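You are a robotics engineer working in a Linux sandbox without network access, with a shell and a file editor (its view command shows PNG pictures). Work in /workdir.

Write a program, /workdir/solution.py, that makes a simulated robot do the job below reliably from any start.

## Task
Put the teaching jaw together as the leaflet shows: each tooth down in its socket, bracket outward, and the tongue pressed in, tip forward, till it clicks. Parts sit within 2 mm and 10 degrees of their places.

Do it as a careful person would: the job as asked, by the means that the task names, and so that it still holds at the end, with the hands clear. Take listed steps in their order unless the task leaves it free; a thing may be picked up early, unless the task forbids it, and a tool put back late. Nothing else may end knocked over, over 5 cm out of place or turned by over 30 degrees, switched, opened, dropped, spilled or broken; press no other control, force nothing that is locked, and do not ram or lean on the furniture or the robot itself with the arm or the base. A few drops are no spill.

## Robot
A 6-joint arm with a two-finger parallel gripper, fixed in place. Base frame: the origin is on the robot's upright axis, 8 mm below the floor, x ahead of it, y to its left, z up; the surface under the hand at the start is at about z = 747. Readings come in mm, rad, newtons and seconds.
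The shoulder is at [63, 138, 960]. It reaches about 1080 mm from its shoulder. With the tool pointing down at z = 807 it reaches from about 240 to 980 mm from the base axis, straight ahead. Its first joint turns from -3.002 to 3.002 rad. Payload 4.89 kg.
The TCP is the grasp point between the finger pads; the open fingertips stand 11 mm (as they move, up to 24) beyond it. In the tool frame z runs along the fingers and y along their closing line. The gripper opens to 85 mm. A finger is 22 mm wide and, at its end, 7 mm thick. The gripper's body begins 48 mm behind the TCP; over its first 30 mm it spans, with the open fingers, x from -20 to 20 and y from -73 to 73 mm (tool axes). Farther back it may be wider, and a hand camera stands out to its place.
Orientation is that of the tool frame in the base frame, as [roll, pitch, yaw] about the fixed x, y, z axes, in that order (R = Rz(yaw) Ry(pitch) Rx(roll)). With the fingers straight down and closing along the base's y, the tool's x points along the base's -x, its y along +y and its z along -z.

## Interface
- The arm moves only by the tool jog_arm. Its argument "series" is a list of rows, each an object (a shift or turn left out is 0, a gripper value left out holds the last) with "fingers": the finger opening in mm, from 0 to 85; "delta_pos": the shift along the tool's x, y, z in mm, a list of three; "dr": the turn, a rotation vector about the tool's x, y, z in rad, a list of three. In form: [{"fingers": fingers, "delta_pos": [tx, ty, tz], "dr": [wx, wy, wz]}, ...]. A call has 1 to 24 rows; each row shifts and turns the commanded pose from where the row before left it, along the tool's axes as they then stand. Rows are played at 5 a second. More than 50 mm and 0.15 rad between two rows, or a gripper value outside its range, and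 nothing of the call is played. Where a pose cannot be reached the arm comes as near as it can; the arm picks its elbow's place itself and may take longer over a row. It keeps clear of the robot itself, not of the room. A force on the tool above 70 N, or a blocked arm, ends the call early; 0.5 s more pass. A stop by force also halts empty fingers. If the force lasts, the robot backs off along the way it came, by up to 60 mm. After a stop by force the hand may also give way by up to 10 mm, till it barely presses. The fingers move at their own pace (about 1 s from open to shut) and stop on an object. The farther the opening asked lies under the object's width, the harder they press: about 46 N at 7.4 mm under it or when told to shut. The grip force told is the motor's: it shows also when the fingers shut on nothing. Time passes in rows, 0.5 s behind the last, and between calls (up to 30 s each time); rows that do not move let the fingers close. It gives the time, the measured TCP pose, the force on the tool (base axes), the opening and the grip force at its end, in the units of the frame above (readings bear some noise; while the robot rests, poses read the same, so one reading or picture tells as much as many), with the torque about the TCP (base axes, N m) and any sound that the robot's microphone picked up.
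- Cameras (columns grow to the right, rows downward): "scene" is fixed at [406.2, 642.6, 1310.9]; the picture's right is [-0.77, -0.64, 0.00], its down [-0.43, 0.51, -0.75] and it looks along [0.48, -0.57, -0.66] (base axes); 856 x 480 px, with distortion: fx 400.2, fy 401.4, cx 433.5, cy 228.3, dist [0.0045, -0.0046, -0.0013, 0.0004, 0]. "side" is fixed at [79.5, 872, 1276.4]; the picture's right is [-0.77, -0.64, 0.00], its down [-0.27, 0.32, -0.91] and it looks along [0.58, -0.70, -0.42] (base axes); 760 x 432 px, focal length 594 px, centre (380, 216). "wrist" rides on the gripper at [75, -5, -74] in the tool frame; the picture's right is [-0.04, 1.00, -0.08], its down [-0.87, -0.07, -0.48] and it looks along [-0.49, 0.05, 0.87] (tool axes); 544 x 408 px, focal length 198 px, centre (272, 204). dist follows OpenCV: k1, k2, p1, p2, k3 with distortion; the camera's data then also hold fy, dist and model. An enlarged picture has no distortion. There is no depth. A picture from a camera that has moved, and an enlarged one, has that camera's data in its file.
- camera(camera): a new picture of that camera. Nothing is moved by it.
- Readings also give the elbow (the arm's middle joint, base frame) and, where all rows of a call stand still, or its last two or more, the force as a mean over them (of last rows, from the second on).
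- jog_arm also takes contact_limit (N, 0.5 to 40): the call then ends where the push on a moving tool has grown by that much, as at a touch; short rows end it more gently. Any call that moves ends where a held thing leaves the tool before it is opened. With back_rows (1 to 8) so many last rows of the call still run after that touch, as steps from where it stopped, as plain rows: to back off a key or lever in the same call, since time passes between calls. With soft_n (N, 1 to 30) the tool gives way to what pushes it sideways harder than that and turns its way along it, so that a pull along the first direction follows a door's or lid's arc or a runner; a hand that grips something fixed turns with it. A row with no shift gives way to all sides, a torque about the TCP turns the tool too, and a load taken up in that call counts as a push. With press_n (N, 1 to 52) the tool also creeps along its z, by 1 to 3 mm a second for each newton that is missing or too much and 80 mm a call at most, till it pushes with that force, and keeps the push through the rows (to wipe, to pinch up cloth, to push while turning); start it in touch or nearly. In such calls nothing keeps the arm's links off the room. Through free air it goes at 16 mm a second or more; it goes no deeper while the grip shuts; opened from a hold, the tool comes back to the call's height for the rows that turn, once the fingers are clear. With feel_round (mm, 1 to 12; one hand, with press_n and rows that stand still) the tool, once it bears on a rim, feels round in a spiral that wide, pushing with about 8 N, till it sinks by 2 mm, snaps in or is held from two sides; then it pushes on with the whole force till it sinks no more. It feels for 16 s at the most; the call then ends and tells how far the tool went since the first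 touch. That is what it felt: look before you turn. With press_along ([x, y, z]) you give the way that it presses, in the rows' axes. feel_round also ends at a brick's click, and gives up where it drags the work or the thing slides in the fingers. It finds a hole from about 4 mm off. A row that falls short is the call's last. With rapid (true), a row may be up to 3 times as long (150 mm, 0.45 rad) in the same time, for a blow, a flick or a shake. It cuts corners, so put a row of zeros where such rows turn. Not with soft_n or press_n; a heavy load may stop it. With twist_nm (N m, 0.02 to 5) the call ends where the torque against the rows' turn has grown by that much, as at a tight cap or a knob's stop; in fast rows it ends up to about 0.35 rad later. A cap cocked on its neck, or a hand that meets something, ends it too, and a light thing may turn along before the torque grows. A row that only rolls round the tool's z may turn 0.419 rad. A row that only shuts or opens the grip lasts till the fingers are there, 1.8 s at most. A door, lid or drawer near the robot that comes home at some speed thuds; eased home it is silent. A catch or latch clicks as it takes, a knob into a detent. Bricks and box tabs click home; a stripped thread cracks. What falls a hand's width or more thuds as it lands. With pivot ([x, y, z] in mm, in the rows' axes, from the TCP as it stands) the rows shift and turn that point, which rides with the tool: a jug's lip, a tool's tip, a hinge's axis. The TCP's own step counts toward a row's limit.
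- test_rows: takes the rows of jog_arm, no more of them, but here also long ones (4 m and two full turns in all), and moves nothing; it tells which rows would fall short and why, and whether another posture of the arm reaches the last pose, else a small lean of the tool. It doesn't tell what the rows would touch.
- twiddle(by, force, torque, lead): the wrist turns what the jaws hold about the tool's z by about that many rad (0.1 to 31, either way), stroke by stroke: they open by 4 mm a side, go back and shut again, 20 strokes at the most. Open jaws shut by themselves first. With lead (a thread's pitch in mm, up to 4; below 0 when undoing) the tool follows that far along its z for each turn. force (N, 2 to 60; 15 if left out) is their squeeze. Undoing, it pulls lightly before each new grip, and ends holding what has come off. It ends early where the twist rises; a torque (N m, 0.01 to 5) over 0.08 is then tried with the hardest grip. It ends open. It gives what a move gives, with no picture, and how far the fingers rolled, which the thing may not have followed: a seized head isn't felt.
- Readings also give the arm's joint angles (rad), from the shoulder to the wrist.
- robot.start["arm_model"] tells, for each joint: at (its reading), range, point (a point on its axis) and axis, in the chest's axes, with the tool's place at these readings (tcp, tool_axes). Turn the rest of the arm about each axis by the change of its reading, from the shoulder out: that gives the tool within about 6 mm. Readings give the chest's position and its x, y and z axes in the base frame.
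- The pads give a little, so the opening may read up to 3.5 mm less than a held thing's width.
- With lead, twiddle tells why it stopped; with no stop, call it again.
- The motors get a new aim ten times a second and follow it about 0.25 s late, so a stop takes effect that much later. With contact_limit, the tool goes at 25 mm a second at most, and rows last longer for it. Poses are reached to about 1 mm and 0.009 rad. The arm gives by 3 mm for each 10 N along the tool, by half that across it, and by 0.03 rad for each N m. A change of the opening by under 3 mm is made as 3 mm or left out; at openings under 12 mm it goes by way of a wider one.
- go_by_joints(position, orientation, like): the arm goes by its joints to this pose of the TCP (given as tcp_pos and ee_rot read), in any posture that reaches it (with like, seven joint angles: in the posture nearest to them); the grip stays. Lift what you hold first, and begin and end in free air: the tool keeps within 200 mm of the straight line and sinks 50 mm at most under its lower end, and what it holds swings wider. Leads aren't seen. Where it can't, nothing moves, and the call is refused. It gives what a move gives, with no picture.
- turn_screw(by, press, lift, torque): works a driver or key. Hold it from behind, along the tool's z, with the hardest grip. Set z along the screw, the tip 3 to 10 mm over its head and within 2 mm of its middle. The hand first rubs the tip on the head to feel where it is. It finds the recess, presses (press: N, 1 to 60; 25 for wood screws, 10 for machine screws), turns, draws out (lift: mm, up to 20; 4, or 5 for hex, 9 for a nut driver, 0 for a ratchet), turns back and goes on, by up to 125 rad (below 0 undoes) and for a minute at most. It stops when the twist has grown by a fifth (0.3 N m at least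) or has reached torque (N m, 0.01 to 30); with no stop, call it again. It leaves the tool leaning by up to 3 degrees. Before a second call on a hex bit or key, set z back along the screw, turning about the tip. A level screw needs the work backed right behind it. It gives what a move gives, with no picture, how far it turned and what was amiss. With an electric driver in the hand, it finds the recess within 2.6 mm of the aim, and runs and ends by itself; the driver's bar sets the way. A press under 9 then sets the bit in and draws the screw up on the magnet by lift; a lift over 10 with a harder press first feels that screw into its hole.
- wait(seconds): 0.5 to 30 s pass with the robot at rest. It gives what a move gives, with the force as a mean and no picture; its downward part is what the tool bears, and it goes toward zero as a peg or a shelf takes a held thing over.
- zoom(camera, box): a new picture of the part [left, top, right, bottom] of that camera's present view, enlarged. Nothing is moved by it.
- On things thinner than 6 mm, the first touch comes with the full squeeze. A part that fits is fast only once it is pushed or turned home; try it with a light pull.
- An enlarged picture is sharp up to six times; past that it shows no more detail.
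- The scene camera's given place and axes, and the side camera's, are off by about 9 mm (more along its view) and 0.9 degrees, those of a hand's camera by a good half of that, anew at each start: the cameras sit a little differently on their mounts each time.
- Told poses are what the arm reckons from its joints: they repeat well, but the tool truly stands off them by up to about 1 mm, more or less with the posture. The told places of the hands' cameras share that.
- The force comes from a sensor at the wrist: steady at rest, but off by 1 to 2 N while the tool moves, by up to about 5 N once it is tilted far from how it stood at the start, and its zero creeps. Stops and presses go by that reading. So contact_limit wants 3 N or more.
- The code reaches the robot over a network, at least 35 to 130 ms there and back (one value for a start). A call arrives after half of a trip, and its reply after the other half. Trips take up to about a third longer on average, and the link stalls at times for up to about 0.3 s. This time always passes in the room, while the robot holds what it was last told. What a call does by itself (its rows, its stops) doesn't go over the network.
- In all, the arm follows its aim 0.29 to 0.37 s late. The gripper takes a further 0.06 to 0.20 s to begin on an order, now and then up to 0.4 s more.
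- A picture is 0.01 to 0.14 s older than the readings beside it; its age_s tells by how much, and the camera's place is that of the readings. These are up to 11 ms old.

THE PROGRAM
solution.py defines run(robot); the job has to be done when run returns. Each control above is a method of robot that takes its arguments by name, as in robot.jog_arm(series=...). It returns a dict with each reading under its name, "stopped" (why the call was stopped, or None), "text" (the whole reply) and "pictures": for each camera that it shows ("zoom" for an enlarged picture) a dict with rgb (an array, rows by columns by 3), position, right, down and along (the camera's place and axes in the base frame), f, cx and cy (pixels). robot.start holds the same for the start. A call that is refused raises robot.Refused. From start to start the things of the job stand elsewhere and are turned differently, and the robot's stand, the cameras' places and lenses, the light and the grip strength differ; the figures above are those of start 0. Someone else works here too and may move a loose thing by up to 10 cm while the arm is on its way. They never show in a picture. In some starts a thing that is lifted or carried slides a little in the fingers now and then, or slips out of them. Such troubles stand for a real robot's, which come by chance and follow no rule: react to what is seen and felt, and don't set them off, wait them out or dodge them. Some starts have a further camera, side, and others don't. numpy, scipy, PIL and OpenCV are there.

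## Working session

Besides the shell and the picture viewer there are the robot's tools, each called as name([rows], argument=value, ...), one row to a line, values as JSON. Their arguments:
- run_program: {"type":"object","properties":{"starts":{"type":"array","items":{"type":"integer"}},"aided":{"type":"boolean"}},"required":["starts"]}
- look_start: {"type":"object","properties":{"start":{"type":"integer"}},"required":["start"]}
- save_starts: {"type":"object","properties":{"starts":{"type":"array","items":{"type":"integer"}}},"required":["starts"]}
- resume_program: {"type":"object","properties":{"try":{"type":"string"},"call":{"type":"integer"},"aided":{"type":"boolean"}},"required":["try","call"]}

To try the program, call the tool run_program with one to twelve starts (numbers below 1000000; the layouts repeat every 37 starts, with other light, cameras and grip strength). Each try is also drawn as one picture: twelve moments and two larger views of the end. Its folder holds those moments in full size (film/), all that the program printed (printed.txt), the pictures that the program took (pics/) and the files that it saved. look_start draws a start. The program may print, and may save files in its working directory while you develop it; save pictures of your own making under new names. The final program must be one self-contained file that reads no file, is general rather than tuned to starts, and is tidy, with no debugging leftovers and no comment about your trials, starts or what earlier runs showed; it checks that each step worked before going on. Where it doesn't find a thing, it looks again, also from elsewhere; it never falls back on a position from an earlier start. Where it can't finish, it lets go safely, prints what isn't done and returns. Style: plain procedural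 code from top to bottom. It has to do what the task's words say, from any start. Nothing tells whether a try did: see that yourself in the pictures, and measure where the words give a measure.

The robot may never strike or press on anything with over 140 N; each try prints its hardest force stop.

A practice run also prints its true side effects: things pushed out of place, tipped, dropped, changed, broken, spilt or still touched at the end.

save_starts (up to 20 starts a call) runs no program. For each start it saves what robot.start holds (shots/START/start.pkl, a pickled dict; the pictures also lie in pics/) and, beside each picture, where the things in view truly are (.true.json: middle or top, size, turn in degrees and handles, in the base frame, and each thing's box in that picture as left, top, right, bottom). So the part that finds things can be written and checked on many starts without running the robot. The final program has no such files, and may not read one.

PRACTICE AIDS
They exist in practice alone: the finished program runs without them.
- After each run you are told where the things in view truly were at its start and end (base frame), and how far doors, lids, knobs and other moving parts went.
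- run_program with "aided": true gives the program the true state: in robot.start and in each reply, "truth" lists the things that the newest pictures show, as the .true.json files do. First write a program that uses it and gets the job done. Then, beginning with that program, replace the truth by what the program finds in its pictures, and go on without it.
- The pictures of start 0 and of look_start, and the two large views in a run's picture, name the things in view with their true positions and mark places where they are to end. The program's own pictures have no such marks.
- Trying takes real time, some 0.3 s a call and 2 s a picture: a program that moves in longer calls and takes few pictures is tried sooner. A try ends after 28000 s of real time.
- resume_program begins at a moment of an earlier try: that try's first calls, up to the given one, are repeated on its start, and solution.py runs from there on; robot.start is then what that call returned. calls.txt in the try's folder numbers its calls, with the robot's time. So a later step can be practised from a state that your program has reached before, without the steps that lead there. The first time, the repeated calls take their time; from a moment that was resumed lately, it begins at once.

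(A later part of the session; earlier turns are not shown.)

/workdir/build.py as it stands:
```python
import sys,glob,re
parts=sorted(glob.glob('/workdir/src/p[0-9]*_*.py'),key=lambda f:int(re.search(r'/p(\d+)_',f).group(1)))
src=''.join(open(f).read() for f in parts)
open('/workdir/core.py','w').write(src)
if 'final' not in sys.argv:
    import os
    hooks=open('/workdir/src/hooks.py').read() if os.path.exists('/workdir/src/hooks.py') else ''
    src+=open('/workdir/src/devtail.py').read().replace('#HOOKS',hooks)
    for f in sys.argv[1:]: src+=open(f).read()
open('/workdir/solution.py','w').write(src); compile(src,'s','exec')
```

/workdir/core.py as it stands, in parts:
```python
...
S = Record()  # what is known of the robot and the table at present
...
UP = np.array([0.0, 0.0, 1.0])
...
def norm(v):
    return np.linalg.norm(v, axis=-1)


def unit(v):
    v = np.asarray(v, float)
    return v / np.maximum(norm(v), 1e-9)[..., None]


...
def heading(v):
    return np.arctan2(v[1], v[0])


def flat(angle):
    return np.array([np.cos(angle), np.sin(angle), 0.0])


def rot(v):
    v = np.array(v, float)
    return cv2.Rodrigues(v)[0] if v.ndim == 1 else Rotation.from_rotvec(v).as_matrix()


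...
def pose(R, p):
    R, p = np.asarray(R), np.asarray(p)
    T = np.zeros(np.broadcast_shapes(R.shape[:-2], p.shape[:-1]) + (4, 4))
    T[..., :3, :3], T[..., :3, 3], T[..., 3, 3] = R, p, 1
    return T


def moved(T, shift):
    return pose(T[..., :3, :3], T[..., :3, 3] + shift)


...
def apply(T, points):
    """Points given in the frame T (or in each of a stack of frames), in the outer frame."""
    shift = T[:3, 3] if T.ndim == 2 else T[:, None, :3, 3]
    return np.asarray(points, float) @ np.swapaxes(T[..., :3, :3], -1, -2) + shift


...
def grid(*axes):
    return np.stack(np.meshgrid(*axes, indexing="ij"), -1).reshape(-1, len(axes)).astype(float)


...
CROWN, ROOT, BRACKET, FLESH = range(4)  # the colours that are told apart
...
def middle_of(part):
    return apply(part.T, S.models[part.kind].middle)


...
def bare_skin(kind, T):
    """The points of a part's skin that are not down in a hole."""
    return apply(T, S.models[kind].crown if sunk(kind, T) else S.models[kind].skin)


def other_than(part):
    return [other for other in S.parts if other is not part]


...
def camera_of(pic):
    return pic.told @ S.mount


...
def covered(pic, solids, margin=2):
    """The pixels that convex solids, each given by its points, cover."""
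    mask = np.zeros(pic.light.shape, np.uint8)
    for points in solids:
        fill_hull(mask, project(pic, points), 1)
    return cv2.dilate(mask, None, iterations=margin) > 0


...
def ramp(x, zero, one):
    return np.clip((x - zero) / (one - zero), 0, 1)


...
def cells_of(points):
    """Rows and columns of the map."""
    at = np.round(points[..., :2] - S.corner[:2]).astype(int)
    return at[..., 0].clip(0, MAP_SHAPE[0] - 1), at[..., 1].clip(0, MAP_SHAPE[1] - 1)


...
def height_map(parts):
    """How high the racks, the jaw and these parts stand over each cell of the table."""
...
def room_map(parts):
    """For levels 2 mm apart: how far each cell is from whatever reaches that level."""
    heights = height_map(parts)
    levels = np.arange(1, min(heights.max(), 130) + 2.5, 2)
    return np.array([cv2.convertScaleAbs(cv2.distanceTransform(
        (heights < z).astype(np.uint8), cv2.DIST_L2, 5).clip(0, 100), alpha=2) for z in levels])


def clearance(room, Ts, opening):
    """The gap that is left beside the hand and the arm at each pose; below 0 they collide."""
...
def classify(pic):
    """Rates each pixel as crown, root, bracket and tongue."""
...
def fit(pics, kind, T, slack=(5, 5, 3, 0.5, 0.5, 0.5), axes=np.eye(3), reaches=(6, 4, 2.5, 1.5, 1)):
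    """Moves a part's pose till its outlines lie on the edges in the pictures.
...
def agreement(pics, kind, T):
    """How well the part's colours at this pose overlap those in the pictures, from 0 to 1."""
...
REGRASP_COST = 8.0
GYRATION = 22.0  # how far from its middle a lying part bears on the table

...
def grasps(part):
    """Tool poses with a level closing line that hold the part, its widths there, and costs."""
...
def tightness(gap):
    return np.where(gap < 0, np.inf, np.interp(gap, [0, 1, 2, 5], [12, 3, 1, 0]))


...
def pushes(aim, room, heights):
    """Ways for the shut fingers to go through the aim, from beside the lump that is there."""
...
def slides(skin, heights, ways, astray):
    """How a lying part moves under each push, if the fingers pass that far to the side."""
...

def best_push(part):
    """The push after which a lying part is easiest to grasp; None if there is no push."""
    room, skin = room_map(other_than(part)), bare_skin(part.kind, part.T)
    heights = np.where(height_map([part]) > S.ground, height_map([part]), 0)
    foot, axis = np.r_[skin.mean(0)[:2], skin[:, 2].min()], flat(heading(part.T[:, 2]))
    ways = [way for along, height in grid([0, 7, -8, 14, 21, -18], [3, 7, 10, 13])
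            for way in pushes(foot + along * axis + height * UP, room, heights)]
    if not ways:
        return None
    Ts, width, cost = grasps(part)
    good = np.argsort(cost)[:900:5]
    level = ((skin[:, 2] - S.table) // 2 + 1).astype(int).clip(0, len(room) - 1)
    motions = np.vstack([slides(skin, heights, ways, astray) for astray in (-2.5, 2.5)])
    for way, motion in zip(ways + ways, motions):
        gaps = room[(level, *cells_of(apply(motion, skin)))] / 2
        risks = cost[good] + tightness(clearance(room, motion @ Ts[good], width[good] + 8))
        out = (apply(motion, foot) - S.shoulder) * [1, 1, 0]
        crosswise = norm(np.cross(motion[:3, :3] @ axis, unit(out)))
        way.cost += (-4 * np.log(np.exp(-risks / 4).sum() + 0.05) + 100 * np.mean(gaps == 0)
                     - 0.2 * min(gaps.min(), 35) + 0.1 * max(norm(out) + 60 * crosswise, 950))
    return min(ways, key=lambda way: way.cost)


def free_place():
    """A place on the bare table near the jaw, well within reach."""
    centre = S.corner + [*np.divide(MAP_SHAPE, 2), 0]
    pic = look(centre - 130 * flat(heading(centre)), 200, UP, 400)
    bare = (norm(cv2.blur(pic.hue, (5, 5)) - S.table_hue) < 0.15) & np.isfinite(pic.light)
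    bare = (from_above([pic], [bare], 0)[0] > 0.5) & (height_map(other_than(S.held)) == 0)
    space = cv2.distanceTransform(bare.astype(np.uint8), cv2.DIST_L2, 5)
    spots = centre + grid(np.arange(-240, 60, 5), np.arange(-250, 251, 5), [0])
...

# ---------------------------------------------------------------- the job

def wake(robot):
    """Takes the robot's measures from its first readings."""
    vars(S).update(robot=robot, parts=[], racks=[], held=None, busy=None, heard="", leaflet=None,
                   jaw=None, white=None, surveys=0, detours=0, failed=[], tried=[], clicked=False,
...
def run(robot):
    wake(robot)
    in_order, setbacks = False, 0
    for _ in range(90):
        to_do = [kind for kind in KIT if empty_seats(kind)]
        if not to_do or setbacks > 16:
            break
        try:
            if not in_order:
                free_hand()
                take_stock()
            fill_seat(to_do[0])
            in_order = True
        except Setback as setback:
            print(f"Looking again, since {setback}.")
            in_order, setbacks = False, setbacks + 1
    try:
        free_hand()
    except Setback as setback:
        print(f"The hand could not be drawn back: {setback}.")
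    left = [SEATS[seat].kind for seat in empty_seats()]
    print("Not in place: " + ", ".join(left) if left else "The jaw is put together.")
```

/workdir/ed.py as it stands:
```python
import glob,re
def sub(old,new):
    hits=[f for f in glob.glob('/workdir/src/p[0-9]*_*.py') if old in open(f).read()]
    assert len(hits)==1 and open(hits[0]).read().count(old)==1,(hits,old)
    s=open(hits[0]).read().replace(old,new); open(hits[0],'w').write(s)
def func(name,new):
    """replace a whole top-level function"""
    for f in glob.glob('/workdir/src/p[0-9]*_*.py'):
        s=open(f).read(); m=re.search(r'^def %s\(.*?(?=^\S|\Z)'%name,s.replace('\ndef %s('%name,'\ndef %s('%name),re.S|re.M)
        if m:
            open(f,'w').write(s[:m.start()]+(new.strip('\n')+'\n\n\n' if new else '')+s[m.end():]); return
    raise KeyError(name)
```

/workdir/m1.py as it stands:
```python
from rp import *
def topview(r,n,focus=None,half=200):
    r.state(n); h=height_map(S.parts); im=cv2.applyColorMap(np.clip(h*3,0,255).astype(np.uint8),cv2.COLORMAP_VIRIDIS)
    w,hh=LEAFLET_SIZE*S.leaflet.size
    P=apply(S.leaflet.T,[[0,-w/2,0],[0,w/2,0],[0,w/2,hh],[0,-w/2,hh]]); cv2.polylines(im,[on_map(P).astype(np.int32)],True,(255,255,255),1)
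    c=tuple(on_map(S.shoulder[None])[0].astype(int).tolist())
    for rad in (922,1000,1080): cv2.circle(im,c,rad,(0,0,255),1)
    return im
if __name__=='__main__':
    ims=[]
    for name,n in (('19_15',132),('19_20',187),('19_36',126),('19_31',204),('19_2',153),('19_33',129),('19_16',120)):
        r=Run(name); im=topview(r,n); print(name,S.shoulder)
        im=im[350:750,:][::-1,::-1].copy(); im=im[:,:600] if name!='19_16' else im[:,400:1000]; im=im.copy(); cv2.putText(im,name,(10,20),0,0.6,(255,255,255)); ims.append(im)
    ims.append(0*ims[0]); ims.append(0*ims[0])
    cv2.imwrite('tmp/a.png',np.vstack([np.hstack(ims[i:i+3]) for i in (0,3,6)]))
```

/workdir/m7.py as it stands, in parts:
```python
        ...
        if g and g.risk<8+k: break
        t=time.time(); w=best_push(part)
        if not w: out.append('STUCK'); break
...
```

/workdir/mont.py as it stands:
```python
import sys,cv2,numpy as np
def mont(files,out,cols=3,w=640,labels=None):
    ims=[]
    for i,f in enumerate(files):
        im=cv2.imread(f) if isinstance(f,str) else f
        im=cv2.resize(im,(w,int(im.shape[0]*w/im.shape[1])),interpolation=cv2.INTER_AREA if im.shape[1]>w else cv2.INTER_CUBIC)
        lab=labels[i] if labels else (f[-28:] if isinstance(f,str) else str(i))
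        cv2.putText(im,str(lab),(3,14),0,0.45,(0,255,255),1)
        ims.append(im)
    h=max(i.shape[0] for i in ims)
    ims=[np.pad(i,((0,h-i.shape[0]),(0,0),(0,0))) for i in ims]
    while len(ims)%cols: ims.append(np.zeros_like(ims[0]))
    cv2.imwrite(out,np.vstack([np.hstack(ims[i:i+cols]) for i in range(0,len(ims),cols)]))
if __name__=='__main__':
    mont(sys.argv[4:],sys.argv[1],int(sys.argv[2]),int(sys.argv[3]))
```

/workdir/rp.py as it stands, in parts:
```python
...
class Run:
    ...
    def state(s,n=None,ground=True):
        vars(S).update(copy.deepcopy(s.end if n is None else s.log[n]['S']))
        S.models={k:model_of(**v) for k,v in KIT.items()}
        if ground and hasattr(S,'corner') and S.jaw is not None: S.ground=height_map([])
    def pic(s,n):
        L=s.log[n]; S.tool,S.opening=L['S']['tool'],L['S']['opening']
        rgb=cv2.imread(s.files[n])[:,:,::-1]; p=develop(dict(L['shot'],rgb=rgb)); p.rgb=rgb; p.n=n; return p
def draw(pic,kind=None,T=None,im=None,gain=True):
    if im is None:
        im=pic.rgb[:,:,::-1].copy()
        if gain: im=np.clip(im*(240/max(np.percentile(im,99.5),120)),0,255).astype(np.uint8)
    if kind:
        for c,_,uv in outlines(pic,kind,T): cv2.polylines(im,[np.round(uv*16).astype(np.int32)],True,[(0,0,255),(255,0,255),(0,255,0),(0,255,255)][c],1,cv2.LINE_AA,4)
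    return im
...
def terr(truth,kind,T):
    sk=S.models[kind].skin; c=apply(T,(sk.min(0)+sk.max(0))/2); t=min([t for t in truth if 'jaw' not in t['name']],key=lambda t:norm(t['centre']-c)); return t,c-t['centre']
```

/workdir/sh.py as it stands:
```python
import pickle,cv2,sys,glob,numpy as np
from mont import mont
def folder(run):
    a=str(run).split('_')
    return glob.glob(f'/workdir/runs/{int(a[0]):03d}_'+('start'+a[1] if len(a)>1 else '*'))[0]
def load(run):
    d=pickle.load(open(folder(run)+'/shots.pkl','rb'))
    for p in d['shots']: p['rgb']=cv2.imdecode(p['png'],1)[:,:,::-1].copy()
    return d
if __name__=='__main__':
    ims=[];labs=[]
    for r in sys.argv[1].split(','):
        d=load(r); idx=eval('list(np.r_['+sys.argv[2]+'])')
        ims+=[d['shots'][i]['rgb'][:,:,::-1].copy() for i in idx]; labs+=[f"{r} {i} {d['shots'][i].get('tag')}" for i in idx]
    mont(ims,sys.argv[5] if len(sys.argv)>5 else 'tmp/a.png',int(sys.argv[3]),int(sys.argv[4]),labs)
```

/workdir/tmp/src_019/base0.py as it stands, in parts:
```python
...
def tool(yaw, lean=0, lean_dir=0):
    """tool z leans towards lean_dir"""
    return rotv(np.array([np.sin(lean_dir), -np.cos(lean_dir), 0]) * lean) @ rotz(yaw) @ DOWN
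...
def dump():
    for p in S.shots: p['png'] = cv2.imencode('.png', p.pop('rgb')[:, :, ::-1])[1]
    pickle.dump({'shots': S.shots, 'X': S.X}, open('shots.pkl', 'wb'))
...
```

View /workdir/tmp/a.png

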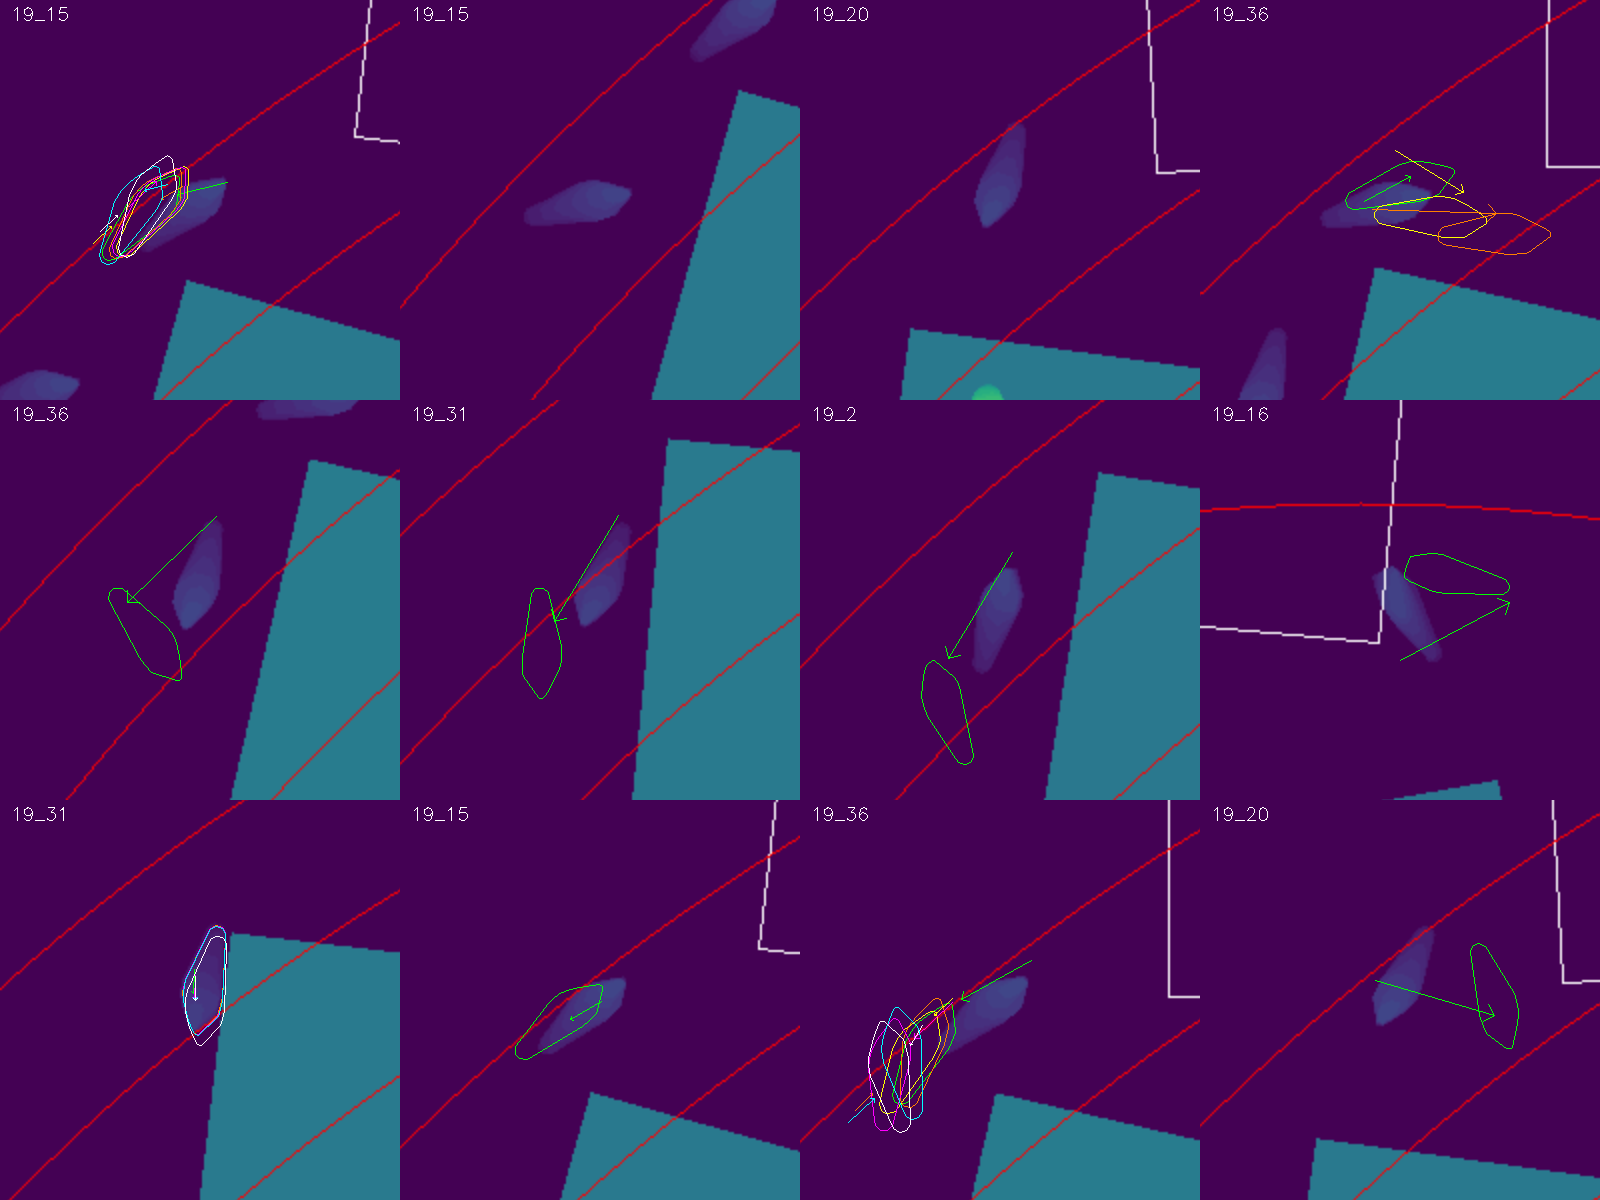

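```bash
cd /workdir && cat > e.py <<'E'
from ed import *
func("best_push",'''
def best_push(part):
    """The push that brings a lying part nearest to where it can be grasped; None if none does."""
    room, skin = room_map(other_than(part)), bare_skin(part.kind, part.T)
    heights = np.where(height_map([part]) > S.ground, height_map([part]), 0)
    foot, axis = np.r_[skin.mean(0)[:2], skin[:, 2].min()], flat(heading(part.T[:, 2]))
    ways = [way for along, height in grid([0, 7, -8, 14, 21, -18], [3, 7, 10, 13])
            for way in pushes(foot + along * axis + height * UP, room, heights)]
    if not ways:
        return None
    Ts, width, cost = grasps(part)
    good = np.argsort(cost)[:900:5]
    level = ((skin[:, 2] - S.table) // 2 + 1).astype(int).clip(0, len(room) - 1)

    def trouble(motion):
        gaps = room[(level, *cells_of(apply(motion, skin)))] / 2
        risks = cost[good] + tightness(clearance(room, motion @ Ts[good], width[good] + 8))
        beyond = norm((apply(motion, foot) - S.shoulder)[:2]) - RAKING_REACH
        return (-4 * np.log(np.exp(-risks / 4).sum() + 0.05) + 100 * np.mean(gaps == 0)
                + 5 * ramp(gaps.min(), 15, 0) + 0.4 * max(beyond, 0))

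    havens = np.array([shift for shift in grid(*[np.arange(-120, 121, 15)] * 2, [0])
                       if trouble(moved(np.eye(4), shift)) < 2] + [(S.shoulder - foot) * [1, 1, 0]])
    for astray in (-2.5, 2.5):
        for way, motion in zip(ways, slides(skin, heights, ways, astray)):
            shift = apply(motion, foot) - foot
            way.cost += (trouble(motion) + 0.2 * max(norm(havens - shift).min(), 10)
                         + 4 * ramp(norm(shift), 8, 0))
    return min(ways, key=lambda way: way.cost)
''')
sub("GYRATION = 22.0","RAKING_REACH = 1045.0  # how far out the fingers still get behind a lying part with ease\nGYRATION = 22.0")
E
python3 e.py; python3 build.py; time python3 m7.py 0
```

```text
19_15 [1064] None lean 42 8s [1038] None lean 36 9s [1024] 10.4 lean 36 11s [998] 2.8
19_15 [1043] 5.2
19_20 [1057] 7.9
19_36 [1051] 34.0 lean 44 9s [1032] 36.4 lean 32 10s [1036] 11.7 lean 41 10s [995] 4.8
19_36 [1018] 16.7 lean 36 10s [1023] 2.0
19_31 [990] 8.6 lean 23 11s [988] 3.4
19_2 [1036] None lean 32 10s [1024] 1.9
19_16 [875] 34.1 lean 0 12s [892] 4.2
19_31 [1012] None lean 29 9s [1020] None lean 29 9s [1030] 36.3 lean 29 9s [1042] 33.1 lean 32 9s [1045] 34.0 lean 42 9s [1028] 36.1 lean 32 10s
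19_15 [1070] None lean 47 6s [1074] None STUCK
19_36 [1068] 36.8 lean 44 7s [1026] 13.1 lean 36 11s [999] 0.9
19_20 [1063] None lean 44 8s [1011] 2.7
real	3m55.265s
user	3m45.070s
sys	0m10.347s
```

View /workdir/tmp/a.png

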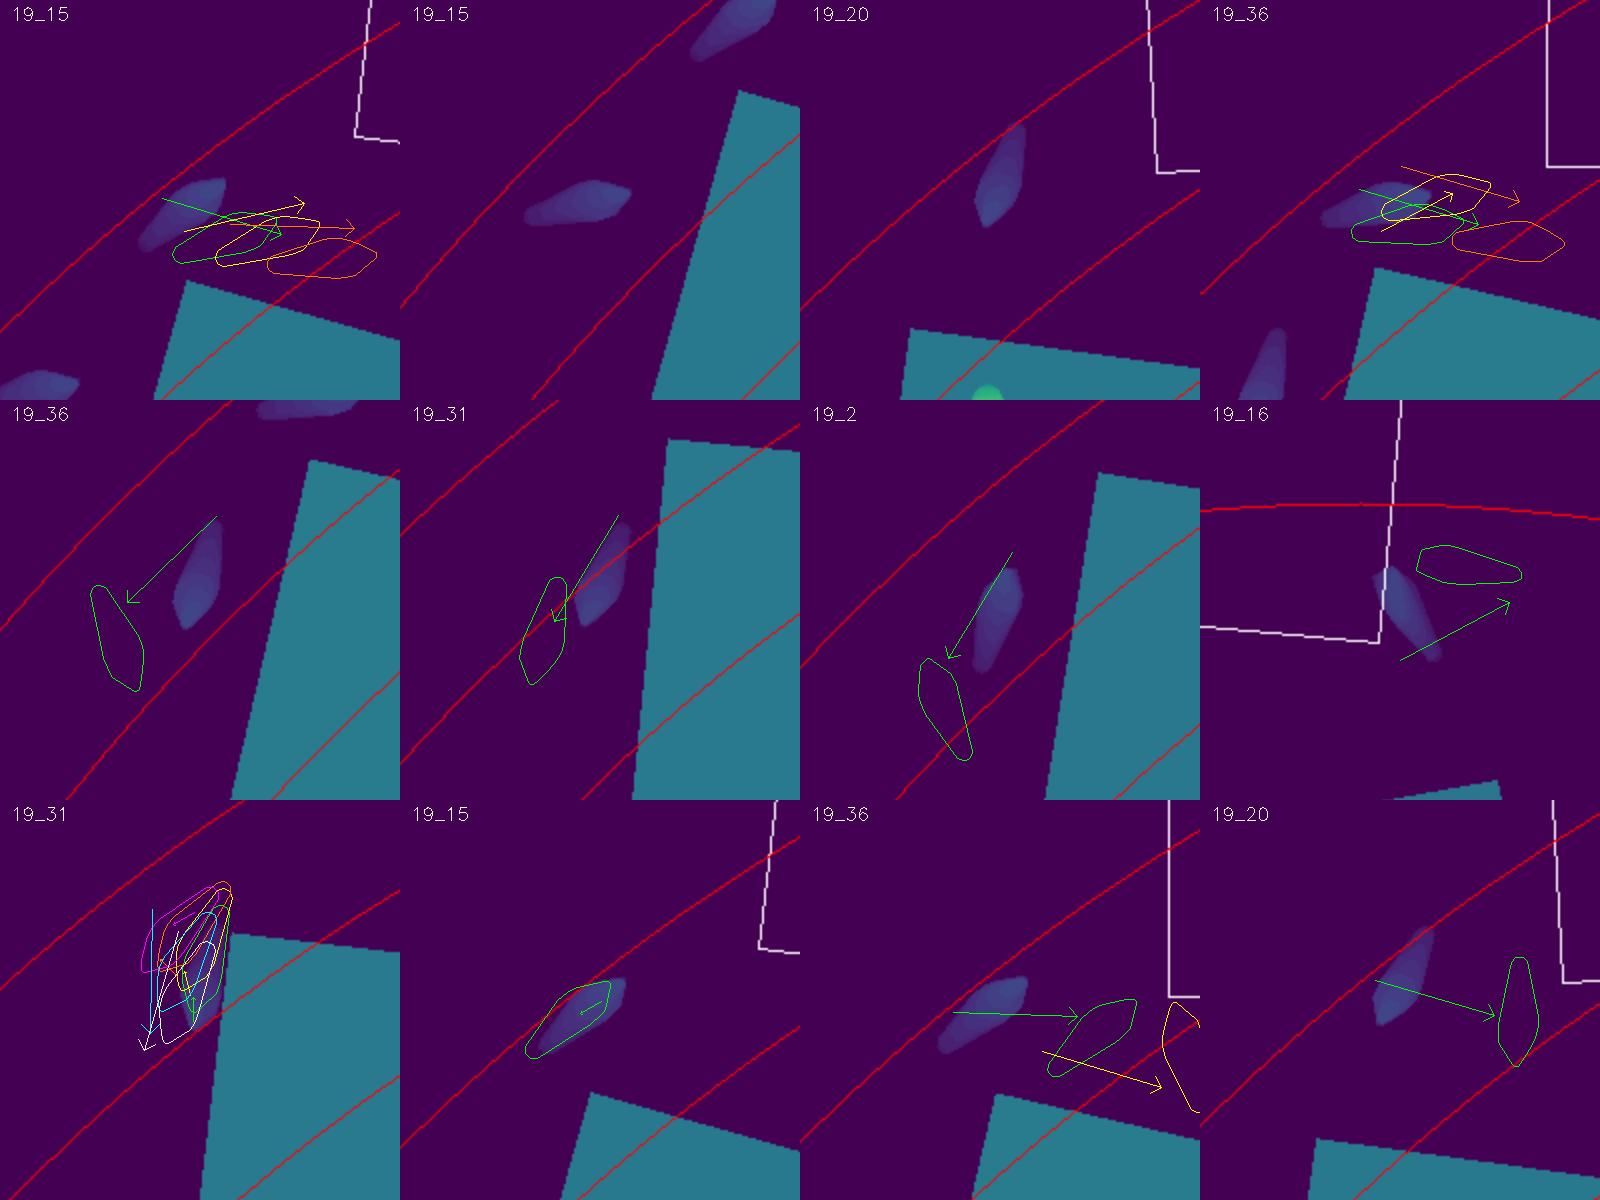

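```bash
cd /workdir && cat > e.py <<'E'
from ed import *
sub("""# ---------------------------------------------------------------- the job
""","""# ---------------------------------------------------------------- the job

MOST_STEPS, MOST_SETBACKS = 90, 16

""")
sub("for _ in range(90):","for _ in range(MOST_STEPS):")
sub("setbacks > 16","setbacks > MOST_SETBACKS")
E
python3 e.py; echo "
MOST_STEPS, MOST_SETBACKS = 18, 2" > src/x_short.py; echo "
MOST_STEPS, MOST_SETBACKS = 45, 6" > src/x_mid.py; python3 build.py; python3 mkres.py 19_15:131 19_20:186 19_36:125 19_31:203 19_2:152 19_33:128 19_16:119 src/x_short.py
```

```text
019_start15 363 657.2 s zoom ['check_seated', 'check_jaw', 'look', 'photo']
019_start20 476 967.7 s zoom ['check_seated', 'check_jaw', 'look', 'photo']
019_start36 343 634.8 s zoom ['check_seated', 'check_jaw', 'look', 'photo']
019_start31 530 1124.3 s zoom ['check_seated', 'check_jaw', 'look', 'photo']
019_start2 421 801.0 s zoom ['check_seated', 'check_jaw', 'look', 'photo']
019_start33 357 669.6 s zoom ['check_seated', 'check_jaw', 'look', 'photo']
019_start16 330 628.9 s zoom ['check_seated', 'check_jaw', 'look', 'photo']
```

resume_program(try="019_start15", call=363, aided=true)

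```text
start 15: the program ran to its end; ended at 1316 s after 305 calls; force stops 0; side effects: none; picture: runs/023_start15/film.png
truly, at the start (base frame, mm): teaching jaw middle [707.0, 364.0, 762.0], turned -102.0 degrees; incisor middle [890.0, 665.0, 742.0], turned -26.0 degrees; incisor middle [800.0, 743.0, 742.0], turned -51.0 degrees; incisor middle [555.0, 204.0, 742.0], turned 114.0 degrees; incisor middle [737.0, 167.0, 772.0], turned 91.0 degrees; canine tooth middle [756.0, 643.0, 775.0], turned -125.0 degrees; canine tooth middle [672.0, 114.0, 775.0], turned 88.0 degrees; premolar middle [700.0, 659.0, 770.0], turned 74.0 degrees; premolar middle [542.0, 312.0, 745.0], turned 180.0 degrees; premolar middle [740.0, 585.0, 770.0], turned 74.0 degrees; premolar middle [851.0, 253.0, 745.0], turned 102.0 degrees; large molar middle [520.0, 509.0, 762.0], turned 30.0 degrees; large molar middle [730.0, 107.0, 771.0], turned -7.0 degrees; small molar middle [679.0, 174.0, 769.0], turned -89.0 degrees; small molar middle [683.0, 601.0, 770.0], turned 84.0 degrees; model tongue middle [790.0, 96.0, 778.0], turned 175.0 degrees
truly, at the end (base frame, mm): teaching jaw middle [707.0, 364.0, 762.0], turned -102.0 degrees; incisor middle [655.0, 403.0, 788.0], turned -136.0 degrees; incisor middle [644.0, 388.0, 788.0], turned -115.0 degrees; incisor middle [640.0, 369.0, 788.0], turned -91.0 degrees; incisor middle [643.0, 351.0, 788.0], turned -70.0 degrees; canine tooth middle [671.0, 416.0, 791.0], turned -150.0 degrees; canine tooth middle [653.0, 332.0, 791.0], turned -55.0 degrees; premolar middle [715.0, 430.0, 787.0], turned -171.0 degrees; premolar middle [693.0, 425.0, 787.0], turned -166.0 degrees; premolar middle [688.0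, 301.0, 787.0], turned -34.0 degrees; premolar middle [669.0, 315.0, 787.0], turned -42.0 degrees; large molar middle [714.0, 287.0, 786.0], turned -24.0 degrees; large molar middle [746.0, 432.0, 786.0], turned 179.0 degrees; small molar middle [746.0, 276.0, 785.0], turned -17.0 degrees; small molar middle [779.0, 428.0, 785.0], turned 170.0 degrees; model tongue middle [736.0, 358.0, 778.0], turned -103.0 degrees
Looking again, since the fingers missed the incisor.
The jaw is put together.
```

```bash
cd /workdir && cut -c1-170 runs/023_start15/dlog.txt | head -70
```

```text
best_grasp c3 #0 incisor [897.8 656.5 744.6] tilt 81: None 1.6s
best_push c3 #0 lean 42 shift [-17.9 -59.4   0. ] from [897.8 656.5 744.6] 8.2s
  ident #0 [887.  620.9 744.6] incisor 0.81  d[-1.  -0.   0.5] tilt 82/83  0.1s
best_grasp c15 #3 incisor [803.3 732.  743.9] tilt 83: cost 10.6 lean 44 w 19.3 +14 y[0.1 0.9 0.5] z[ 0.7  0.3 -0.7] at [-1.3 -0.8 10.1] 1.2s
check_hold c24 #4 [ 0.6  0.5 -1.4] 0deg | was  d[-3.1 -2.   1.4] tilt 0/14 yaw 0 | now  d[-2.4 -1.4 -0. ] tilt 0/14 yaw 0 | open 15.1 0.0s
lower c28 #6 short 8.9 F[0.2 0.8 0.6] 0.0s
check_hold c32 #6 [ 0.2 -0.1 -0.4] 0deg | was  d[-1.6  1.6  0.1] tilt 0/15 yaw 0 | now  d[-1.3  1.4 -0.4] tilt 0/15 yaw 0 | open 15.1 0.0s
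check_hold c37 #8 [ 0.1  0.1 -0.1] 0deg | was  d[-2.4 -0.9 -0.3] tilt 0/14 yaw 0 | now  d[-2.2 -0.9 -0.4] tilt 0/14 yaw 0 | open 15.1 0.0s
lower c40 #9 short 8.7 F[-0.8  0.3  1.1] 0.0s
check_hold c43 #9 [ 0.1  0.  -0.1] 0deg | was  d[-2.1 -0.2 -0.1] tilt 0/15 yaw 0 | now  d[-1.9 -0.2 -0.2] tilt 0/15 yaw 0 | open 15.1 0.0s
lower c46 #11 short 1.1 F[0.6 0.6 0. ] 0.0s
lower c47 #11 short 5.2 F[-1.   0.6  0.6] 0.0s
insert c22 #4 seat None lean 47 rel False 1.8s
lower c52 #12 short 1.0 F[-0.2 -0.6 -0.6] 0.0s
  ident #12 [529.6 396.5 744. ] incisor 0.84  d[ 0.1  0.1 -0. ] tilt 82/83  0.2s
lay_down c49 #11 done 0.9s
best_grasp c62 #15 incisor [900.1 656.9 743.7] tilt 83: cost 62.3 lean 44 w 42.4 +14 y[ 0.2 -0.4  0.9] z[0.6 0.8 0.3] at [-2.1 -2.5 -3. ] 1.3s
best_push c62 #15 lean 42 shift [-17.9 -59.4   0. ] from [900.1 656.9 743.7] 7.7s
  ident #15 [889.4 621.3 743.7] incisor 0.80  d[-0.1 -0.2  0.3] tilt 83/83  0.2s
best_grasp c74 #18 incisor [529.5 395.5 743.5] tilt 83: cost 3.3 lean 54 w 19.6 +14 y[0.1 1.  0.2] z[ 0.5  0.1 -0.9] at [-3.3  0.2  4.1] 1.6s
lower c77 #19 short 1.5 F[ 0.  -0.1 -1.3] 0.0s
check_hold c82 #19 [ 0.1  0.  -0.2] 1deg | was  d[-0.1  0.1 -0.4] tilt 0/0 yaw 0 | now  d[ 0.1  0.  -0.6] tilt 0/0 yaw 0 | open 18.0 0.0s
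insert c81 #19 seat 1 lean 29 rel [0.1 0.  4.9] 0deg 0.4s
inspect c89 #21 miss 0.0 score 0.73 [ 0.4 -0.6 -0. ] 4deg | seen  d[ 0.8 -0.8 -0.4] tilt 3/0 yaw 0 | seat  d[-0.3  0.1 -0.3] tilt 0/0 yaw 1 0.2s
best_grasp c95 #24 incisor [900.5 656.4 743.5] tilt 83: None 1.2s
best_push c95 #24 lean 44 shift [-17.9 -59.4   0. ] from [900.5 656.4 743.5] 7.3s
  ident #24 [889.8 620.8 743.5] incisor 0.85  d[-0.9 -0.6 -0.4] tilt 81/82  0.2s
best_grasp c107 #27 incisor [737.5 167.1 783.6] tilt 1: cost 3.2 lean 22 w 19.5 +14 y[0. 1. 0.] z[-0.4  0.  -0.9] at [-5.6 -0.8  8.6] 2.7s
check_hold c115 #28 [-0.7  1.4 -0.5] 2deg | was  d[ 0.3 -0.4  1.4] tilt 0/2 yaw 4 | now  d[-0.3  0.9  0.8] tilt 0/2 yaw 2 | open 17.7 0.0s
insert c113 #28 seat 2 lean 23 rel [ 0.1  0.8 12.2] 0deg 0.5s
inspect c122 #30 miss 0.2 score 0.81 [ 0.9  0.4 -0.2] 4deg | seen  d[ 1.5  0.5 -0.6] tilt 3/0 yaw -1 | seat  d[-0.1  0.  -0.3] tilt 0/0 yaw 0 0.2s
best_grasp c128 #33 incisor [898.1 649.  744.7] tilt 82: None 1.3s
best_push c128 #33 lean 39 shift [ -2. -62.   0.] from [898.1 649.  744.7] 9.1s
  ident #33 [896.9 611.8 744.7] incisor 0.84  d[-0.5 -0.8  0.2] tilt 81/82  0.1s
best_grasp c139 #36 incisor [896.6 590.8 745.3] tilt 81: cost 27.0 lean 33 w 27.6 +14 y[-0.4 -0.7  0.6] z[ 0.9 -0.2  0.3] at [ 7.7  2.2 20.6] 1.2s
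  ! pick c139 #36 the fingers missed the incisor
  ident #44 [486.5 340.5 747.7] None 0.0s
  ident #47 [880.6 589.  747.5] incisor 0.80  d[-0.6 -1.   0.7] tilt 82/83  0.5s
survey c150 #38 lack [0, 0, 0, 0, 0, 0] racks 2 2.8s
best_grasp c175 #50 incisor [892.9 590.  744.3] tilt 82: cost 18.5 lean 44 w 19.7 +14 y[-0.1 -1.  -0. ] z[ 0.8 -0.   0.6] at [-4.  -0.7 18. ] 1.2s
insert c181 #51 seat None lean 44 rel False 0.4s
  ident #52 [545.5 446.  744.3] incisor 0.83  d[-0.3 -0.6  0.1] tilt 83/83  0.2s
lay_down c181 #51 done 0.9s
best_grasp c194 #55 incisor [544.1 446.6 743.5] tilt 83: cost 11.6 lean 44 w 19.3 +14 y[0.1 0.9 0.5] z[ 0.7  0.3 -0.7] at [-1.3 -0.8 10.1] 1.5s
check_hold c203 #56 [ 1.  -0.4 -1.8] 0deg | was  d[-3.3  2.3  2.5] tilt 0/14 yaw 0 | now  d[-2.2  1.9  0.7] tilt 0/14 yaw 0 | open 14.8 0.0s
lower c207 #58 short 5.5 F[-1.6  0.   0. ] 0.0s
check_hold c210 #58 [ 0.2 -0.1 -0.3] 0deg | was  d[-2.1  2.4 -0.3] tilt 0/15 yaw 0 | now  d[-1.9  2.3 -0.7] tilt 0/15 yaw 0 | open 14.8 0.0s
check_hold c214 #60 [ 0.2 -0.1 -0.4] 0deg | was  d[-1.5  2.   0.4] tilt 0/14 yaw 0 | now  d[-1.2  1.8  0. ] tilt 0/14 yaw 0 | open 14.8 0.0s
lower c217 #61 short 5.1 F[-1.4  0.7  0.7] 0.0s
check_hold c220 #61 [ 0.  -0.   0.1] 1deg | was  d[-1.8  1.6 -0.5] tilt 0/14 yaw 0 | now  d[-1.6  1.5 -0.4] tilt 0/14 yaw 0 | open 14.8 0.0s
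lower c224 #63 short 5.2 F[-1.1 -0.1  1.4] 0.0s
insert c200 #56 seat None lean 47 rel False 1.9s
lower c229 #64 short -1.2 F[-1.2  0.9  0.4] 0.0s
  ident #64 [517.2 415.9 744. ] incisor 0.80  d[0.9 0.6 0.4] tilt 82/83  0.1s
lay_down c226 #63 done 0.9s
best_grasp c239 #67 incisor [518.  416.5 744. ] tilt 82: cost 7.1 lean 65 w 19.5 +14 y[0.  1.  0.2] z[ 0.3  0.2 -0.9] at [-4.  -0.3  6.5] 1.4s
check_hold c248 #68 [-0.2  0.2 -0. ] 1deg | was  d[-0.1  0.7  0.3] tilt 0/1 yaw -1 | now  d[-0.5  1.   0.3] tilt 0/1 yaw -1 | open 17.7 0.0s
insert c246 #68 seat 3 lean 19 rel [ 0.1  0.5 20.6] 0deg 0.4s
inspect c255 #70 miss 0.1 score 0.74 [ 0.3 -1.  -0.1] 4deg | seen  d[ 0.4 -0.7 -0.4] tilt 3/0 yaw 0 | seat  d[-0.4  0.6 -0.3] tilt 0/0 yaw 1 0.2s
best_grasp c261 #73 tongue [790.6  96.  783.2] tilt 0: cost 0.9 lean 0 w 53.0 +14 y[ 1.  0. -0.] z[-0.  0. -1.] at [-0.   7.1  2.6] 1.8s
check_hold c269 #74 [ 0.3 -0.1 -0.3] 0deg | was  d[ 0.  -0.   0.5] tilt 0/0 yaw 0 | now  d[ 0.3 -0.1  0.2] tilt 0/0 yaw 0 | open 53.1 0.0s
lower c273 #76 short 1.0 F[-0.2 -0.4  1.7] 0.0s
insert c268 #74 seat 14 lean 0 rel [ 0.5 -0.   1.1] 0deg 0.4s
inspect c276 #76 miss 0.8 score 0.76 [ 0.7 -0.   0.8] 2deg | seen  d[ 0.3  0.2 -0.7] tilt 2/0 yaw 0 | seat  d[-0.4  0.1 -1.5] tilt 0/0 yaw 0 0.2s
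lower c282 #78 short 11.1 F[-0.5 -0.1  0.9] 0.0s
press c280 #78 True heardsnap 0.4s
inspect c295 #78 miss 0.3 score 0.74 [ 0.6  0.  -0.3] 2deg | seen  d[0.2 0.2 0.2] tilt 1/0 yaw 0 | seat  d[-0.4  0.1  0.5] tilt 0/0 yaw 0 0.2s
FINAL worst mm, yaw, tilt [1.7 4.  1. ]
cpu 66 pics 82 calls 305
jaw err [ 0.6  0.3 -0.3] size -0.3 table 0.6 lack [0, 0, 0, 0, 0, 0]
```

```bash
cd /workdir && cat > n1.py <<'E'
from rp import *
r=Run(sys.argv[1]); ims=[]
for n in map(int,sys.argv[2:]):
    r.state(n); p=r.pic(n); part=S.held or S.busy
    im=draw(p,part and part.kind,part and part.T); cv2.putText(im,str(n),(10,20),0,0.6,(255,255,255)); ims.append(cv2.resize(im,(480,360)))
while len(ims)%3: ims.append(0*ims[0])
cv2.imwrite('tmp/a.png',np.vstack([np.hstack(ims[i:i+3]) for i in range(0,len(ims),3)]))
E
python3 n1.py 23_15 3 4 6 19 56 68
```

```text
(no output)
```

View /workdir/tmp/a.png

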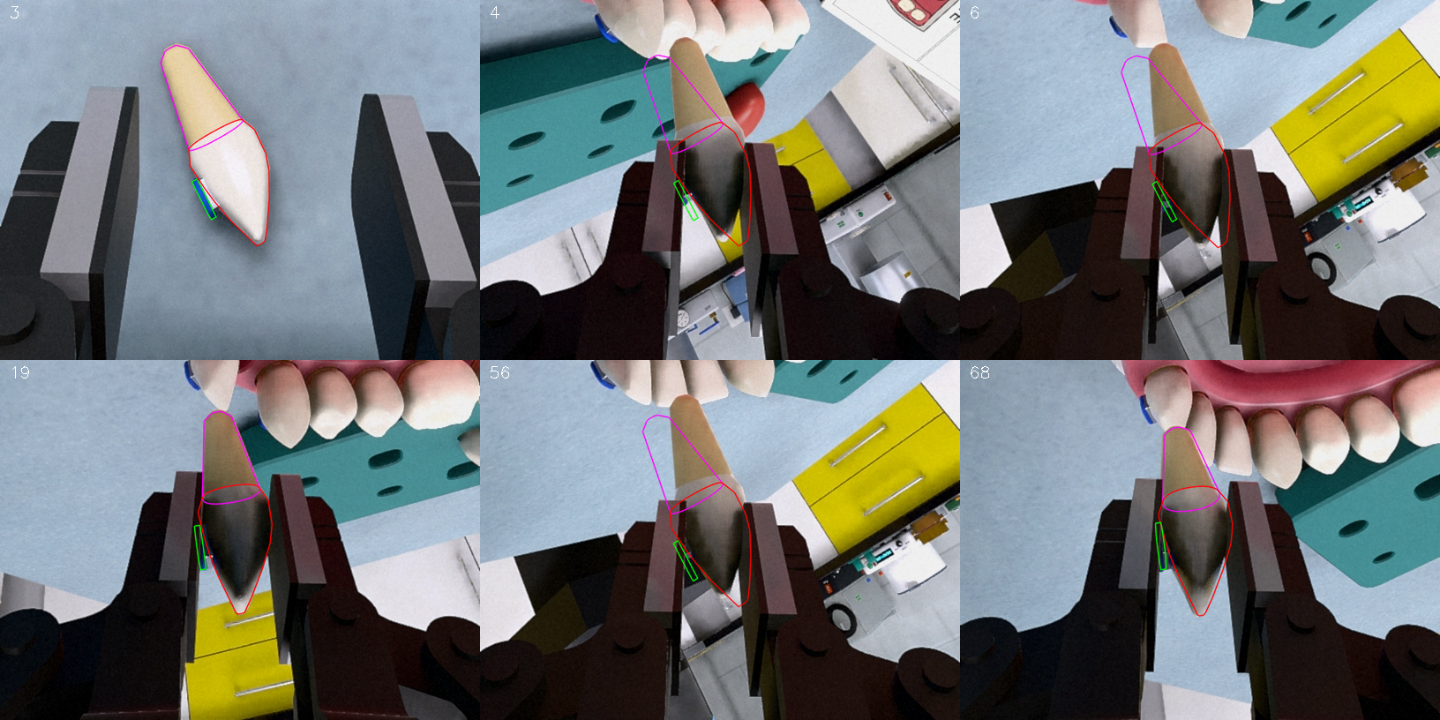

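```bash
cd /workdir && cat > n2.py <<'E'
from rp import *
import os
rows=[]; ims=[]
for d in sorted(glob.glob('runs/01[89]_*')+glob.glob('runs/02[03]_*')):
    name='%d_%s'%(int(d.split('/')[1][:3]),d.split('start')[1]); r=Run(name)
    for n,L in enumerate(r.log):
        if 'check_hold' not in L['who']: continue
        r.state(n); pic=r.pic(n); classify(pic); part=S.held; model=S.models[part.kind]
        if ROOT not in model.pieces: continue
        red, blue = np.moveaxis(pic.hue - S.white, -1, 0)
        root = ramp(blue, -0.1, -0.2) * ramp(red + blue, 0.4, 0.25) + 0 * pic.light
        pic.maps[..., ROOT], pic.maps[..., CROWN] = root, 1 - root
        near_root = apply(part.T, np.vstack([model.pieces[ROOT] + d for d in grid(*[[-8, 8]] * 3)]))
        pic.maps[~covered(pic, [near_root])] = pic.maps[..., BRACKET] = np.nan
        mid=middle_of(part); ray = unit(mid - camera_of(pic)[:3, 3]); aslant = unit(np.cross(ray, S.tool[:3, 1])); axes = np.column_stack([ray, np.cross(aslant, ray), aslant])
        def ov(T):
            dr=covered(pic,[apply(T,model.pieces[ROOT])],0)&~covered(pic,[apply(T,model.pieces[CROWN][32:])],0); m=pic.maps[...,ROOT]
            return np.nansum(m*dr)/(np.nansum(np.maximum(m,dr))+300), np.nansum(dr+0*m)
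        a=fit([pic], part.kind, part.T, (0.1, 0.2, 0.6, 0.02, 0.02, 0.005), axes)
        bs=[fit([pic],part.kind,pose(R,mid-R@mid)@part.T,(0.1,2,2,0.2,0.02,0.005),axes) for R in rot(np.outer([0,-.3,.3],ray))]
        b=max(bs,key=lambda T:ov(T)[0])
        t,e=terr(L['truth'],part.kind,a); t,e2=terr(L['truth'],part.kind,b); tl=lambda T:np.degrees(np.arccos(min(T[2,2],1)))
        rows.append((name,n,part.kind[:5],*ov(a),ov(b)[0],norm(e),norm(e2),t['tilt'],tl(a),tl(b),agreement([pic],part.kind,a),agreement([pic],part.kind,b)))
pickle.dump(rows,open('tmp/rows.pkl','wb'))
print(len(rows))
for x in sorted(rows,key=lambda x:x[3]-x[5])[:30]: print(*x[:3],np.array(x[3:]))
print('worst err')
for x in sorted(rows,key=lambda x:-x[6])[:14]: print(*x[:3],np.array(x[3:]))
print(np.percentile([x[3] for x in rows],[1,5,10,25,50,75]),np.percentile([x[4] for x in rows],[1,5,10,25,50,75]))
E
time python3 n2.py
```

```text
225
18_3 135 incis [   0.24 5859.      0.86    3.71    0.6    15.      0.41   15.06     nan     nan]
18_3 137 incis [   0.24 5954.      0.86    3.83    1.95   15.      0.16   14.91     nan     nan]
18_3 133 incis [   0.24 5887.      0.85    3.06    1.09   14.      0.68   13.73     nan     nan]
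18_3 138 incis [   0.25 5995.      0.85    3.08    1.75   16.      0.91   16.03     nan     nan]
19_15 136 incis [   0.24 4872.      0.72    3.11    0.57   15.      0.8    14.2      nan     nan]
19_15 140 incis [   0.26 5028.      0.74    2.46    0.49   15.      0.6    14.9      nan     nan]
20_15 4 incis [   0.24 4906.      0.71    2.62    0.59   15.      0.97   14.26     nan     nan]
19_15 141 incis [   0.28 5063.      0.74    2.51    0.68   16.      0.32   15.15     nan     nan]
20_15 9 incis [   0.27 5056.      0.71    2.22    0.18   16.      0.54   16.12     nan     nan]
20_15 6 incis [   0.26 5001.      0.7     3.23    0.82   16.      0.56   16.14     nan     nan]
23_15 4 incis [   0.29 4909.      0.73    2.83    0.8    14.      0.14   13.95     nan     nan]
19_15 138 incis [   0.27 5004.      0.7     2.57    0.34   16.      0.23   15.75     nan     nan]
20_15 8 incis [   0.27 5023.      0.71    2.51    0.2    16.      0.22   15.58     nan     nan]
23_15 8 incis [   0.31 5067.      0.74    2.44    0.54   14.      0.52   13.58     nan     nan]
23_15 58 incis [   0.28 5099.      0.7     3.05    1.05   15.      0.4    14.8      nan     nan]
23_15 6 incis [   0.3  5071.      0.71    1.96    0.58   15.      0.53   14.44     nan     nan]
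23_15 56 incis [   0.28 5048.      0.68    2.98    0.61   14.      0.12   14.34     nan     nan]
19_36 158 incis [   0.26 4421.      0.66    3.31    2.37   16.      0.23   15.81     nan     nan]
19_36 156 incis [   0.26 4447.      0.66    3.38    2.09   16.      0.32   15.53     nan     nan]
23_15 9 incis [   0.33 5127.      0.73    1.92    0.31   15.      0.56   14.32     nan     nan]
23_15 60 incis [   0.3  5190.      0.7     2.22    0.45   14.      0.48   14.65     nan     nan]
19_36 154 incis [   0.24 4426.      0.63    3.64    2.28   16.      0.09   15.33     nan     nan]
19_36 159 incis [   0.26 4504.      0.65    3.77    2.4    16.      0.45   15.59     nan     nan]
23_15 61 incis [   0.32 5215.      0.7     2.25    0.43   14.      0.91   14.23     nan     nan]
19_29 147 incis [   0.48 5742.      0.73    1.42    0.93   12.      2.96   12.74     nan     nan]
19_29 79 large [   0.51 1038.      0.61    0.84    1.2     6.      1.85    3.46     nan     nan]
19_11 92 large [   0.4  1166.      0.49    8.02    8.13    7.      0.79    3.93     nan     nan]
19_29 67 small [   0.62 1857.      0.71    1.12    1.39    5.      2.02    3.59     nan     nan]
19_2 106 large [   0.33 1251.      0.41    0.65    0.8     5.      1.65    4.27     nan     nan]
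19_16 103 premo [   0.5  1749.      0.55    1.22    0.96    5.      1.48    3.21     nan     nan]
worst err
19_11 92 large [   0.4  1166.      0.49    8.02    8.13    7.      0.79    3.93     nan     nan]
18_3 137 incis [   0.24 5954.      0.86    3.83    1.95   15.      0.16   14.91     nan     nan]
19_36 159 incis [   0.26 4504.      0.65    3.77    2.4    16.      0.45   15.59     nan     nan]
18_3 135 incis [   0.24 5859.      0.86    3.71    0.6    15.      0.41   15.06     nan     nan]
19_36 154 incis [   0.24 4426.      0.63    3.64    2.28   16.      0.09   15.33     nan     nan]
19_31 199 incis [   0.73 4454.      0.73    3.62    3.66    1.      0.89    0.82     nan     nan]
19_2 130 premo [   0.08 1347.      0.08    3.43    3.54    7.      0.41    2.66     nan     nan]
19_36 156 incis [   0.26 4447.      0.66    3.38    2.09   16.      0.32   15.53     nan     nan]
19_36 158 incis [   0.26 4421.      0.66    3.31    2.37   16.      0.23   15.81     nan     nan]
20_15 6 incis [   0.26 5001.      0.7     3.23    0.82   16.      0.56   16.14     nan     nan]
19_15 136 incis [   0.24 4872.      0.72    3.11    0.57   15.      0.8    14.2      nan     nan]
18_3 138 incis [   0.25 5995.      0.85    3.08    1.75   16.      0.91   16.03     nan     nan]
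18_3 133 incis [   0.24 5887.      0.85    3.06    1.09   14.      0.68   13.73     nan     nan]
23_15 58 incis [   0.28 5099.      0.7     3.05    1.05   15.      0.4    14.8      nan     nan]
[0.   0.12 0.19 0.28 0.44 0.6 ] [  93.8  741.  1242.6 1692.  2369.  4958. ]
real	0m15.014s
user	0m14.063s
sys	0m0.404s
```

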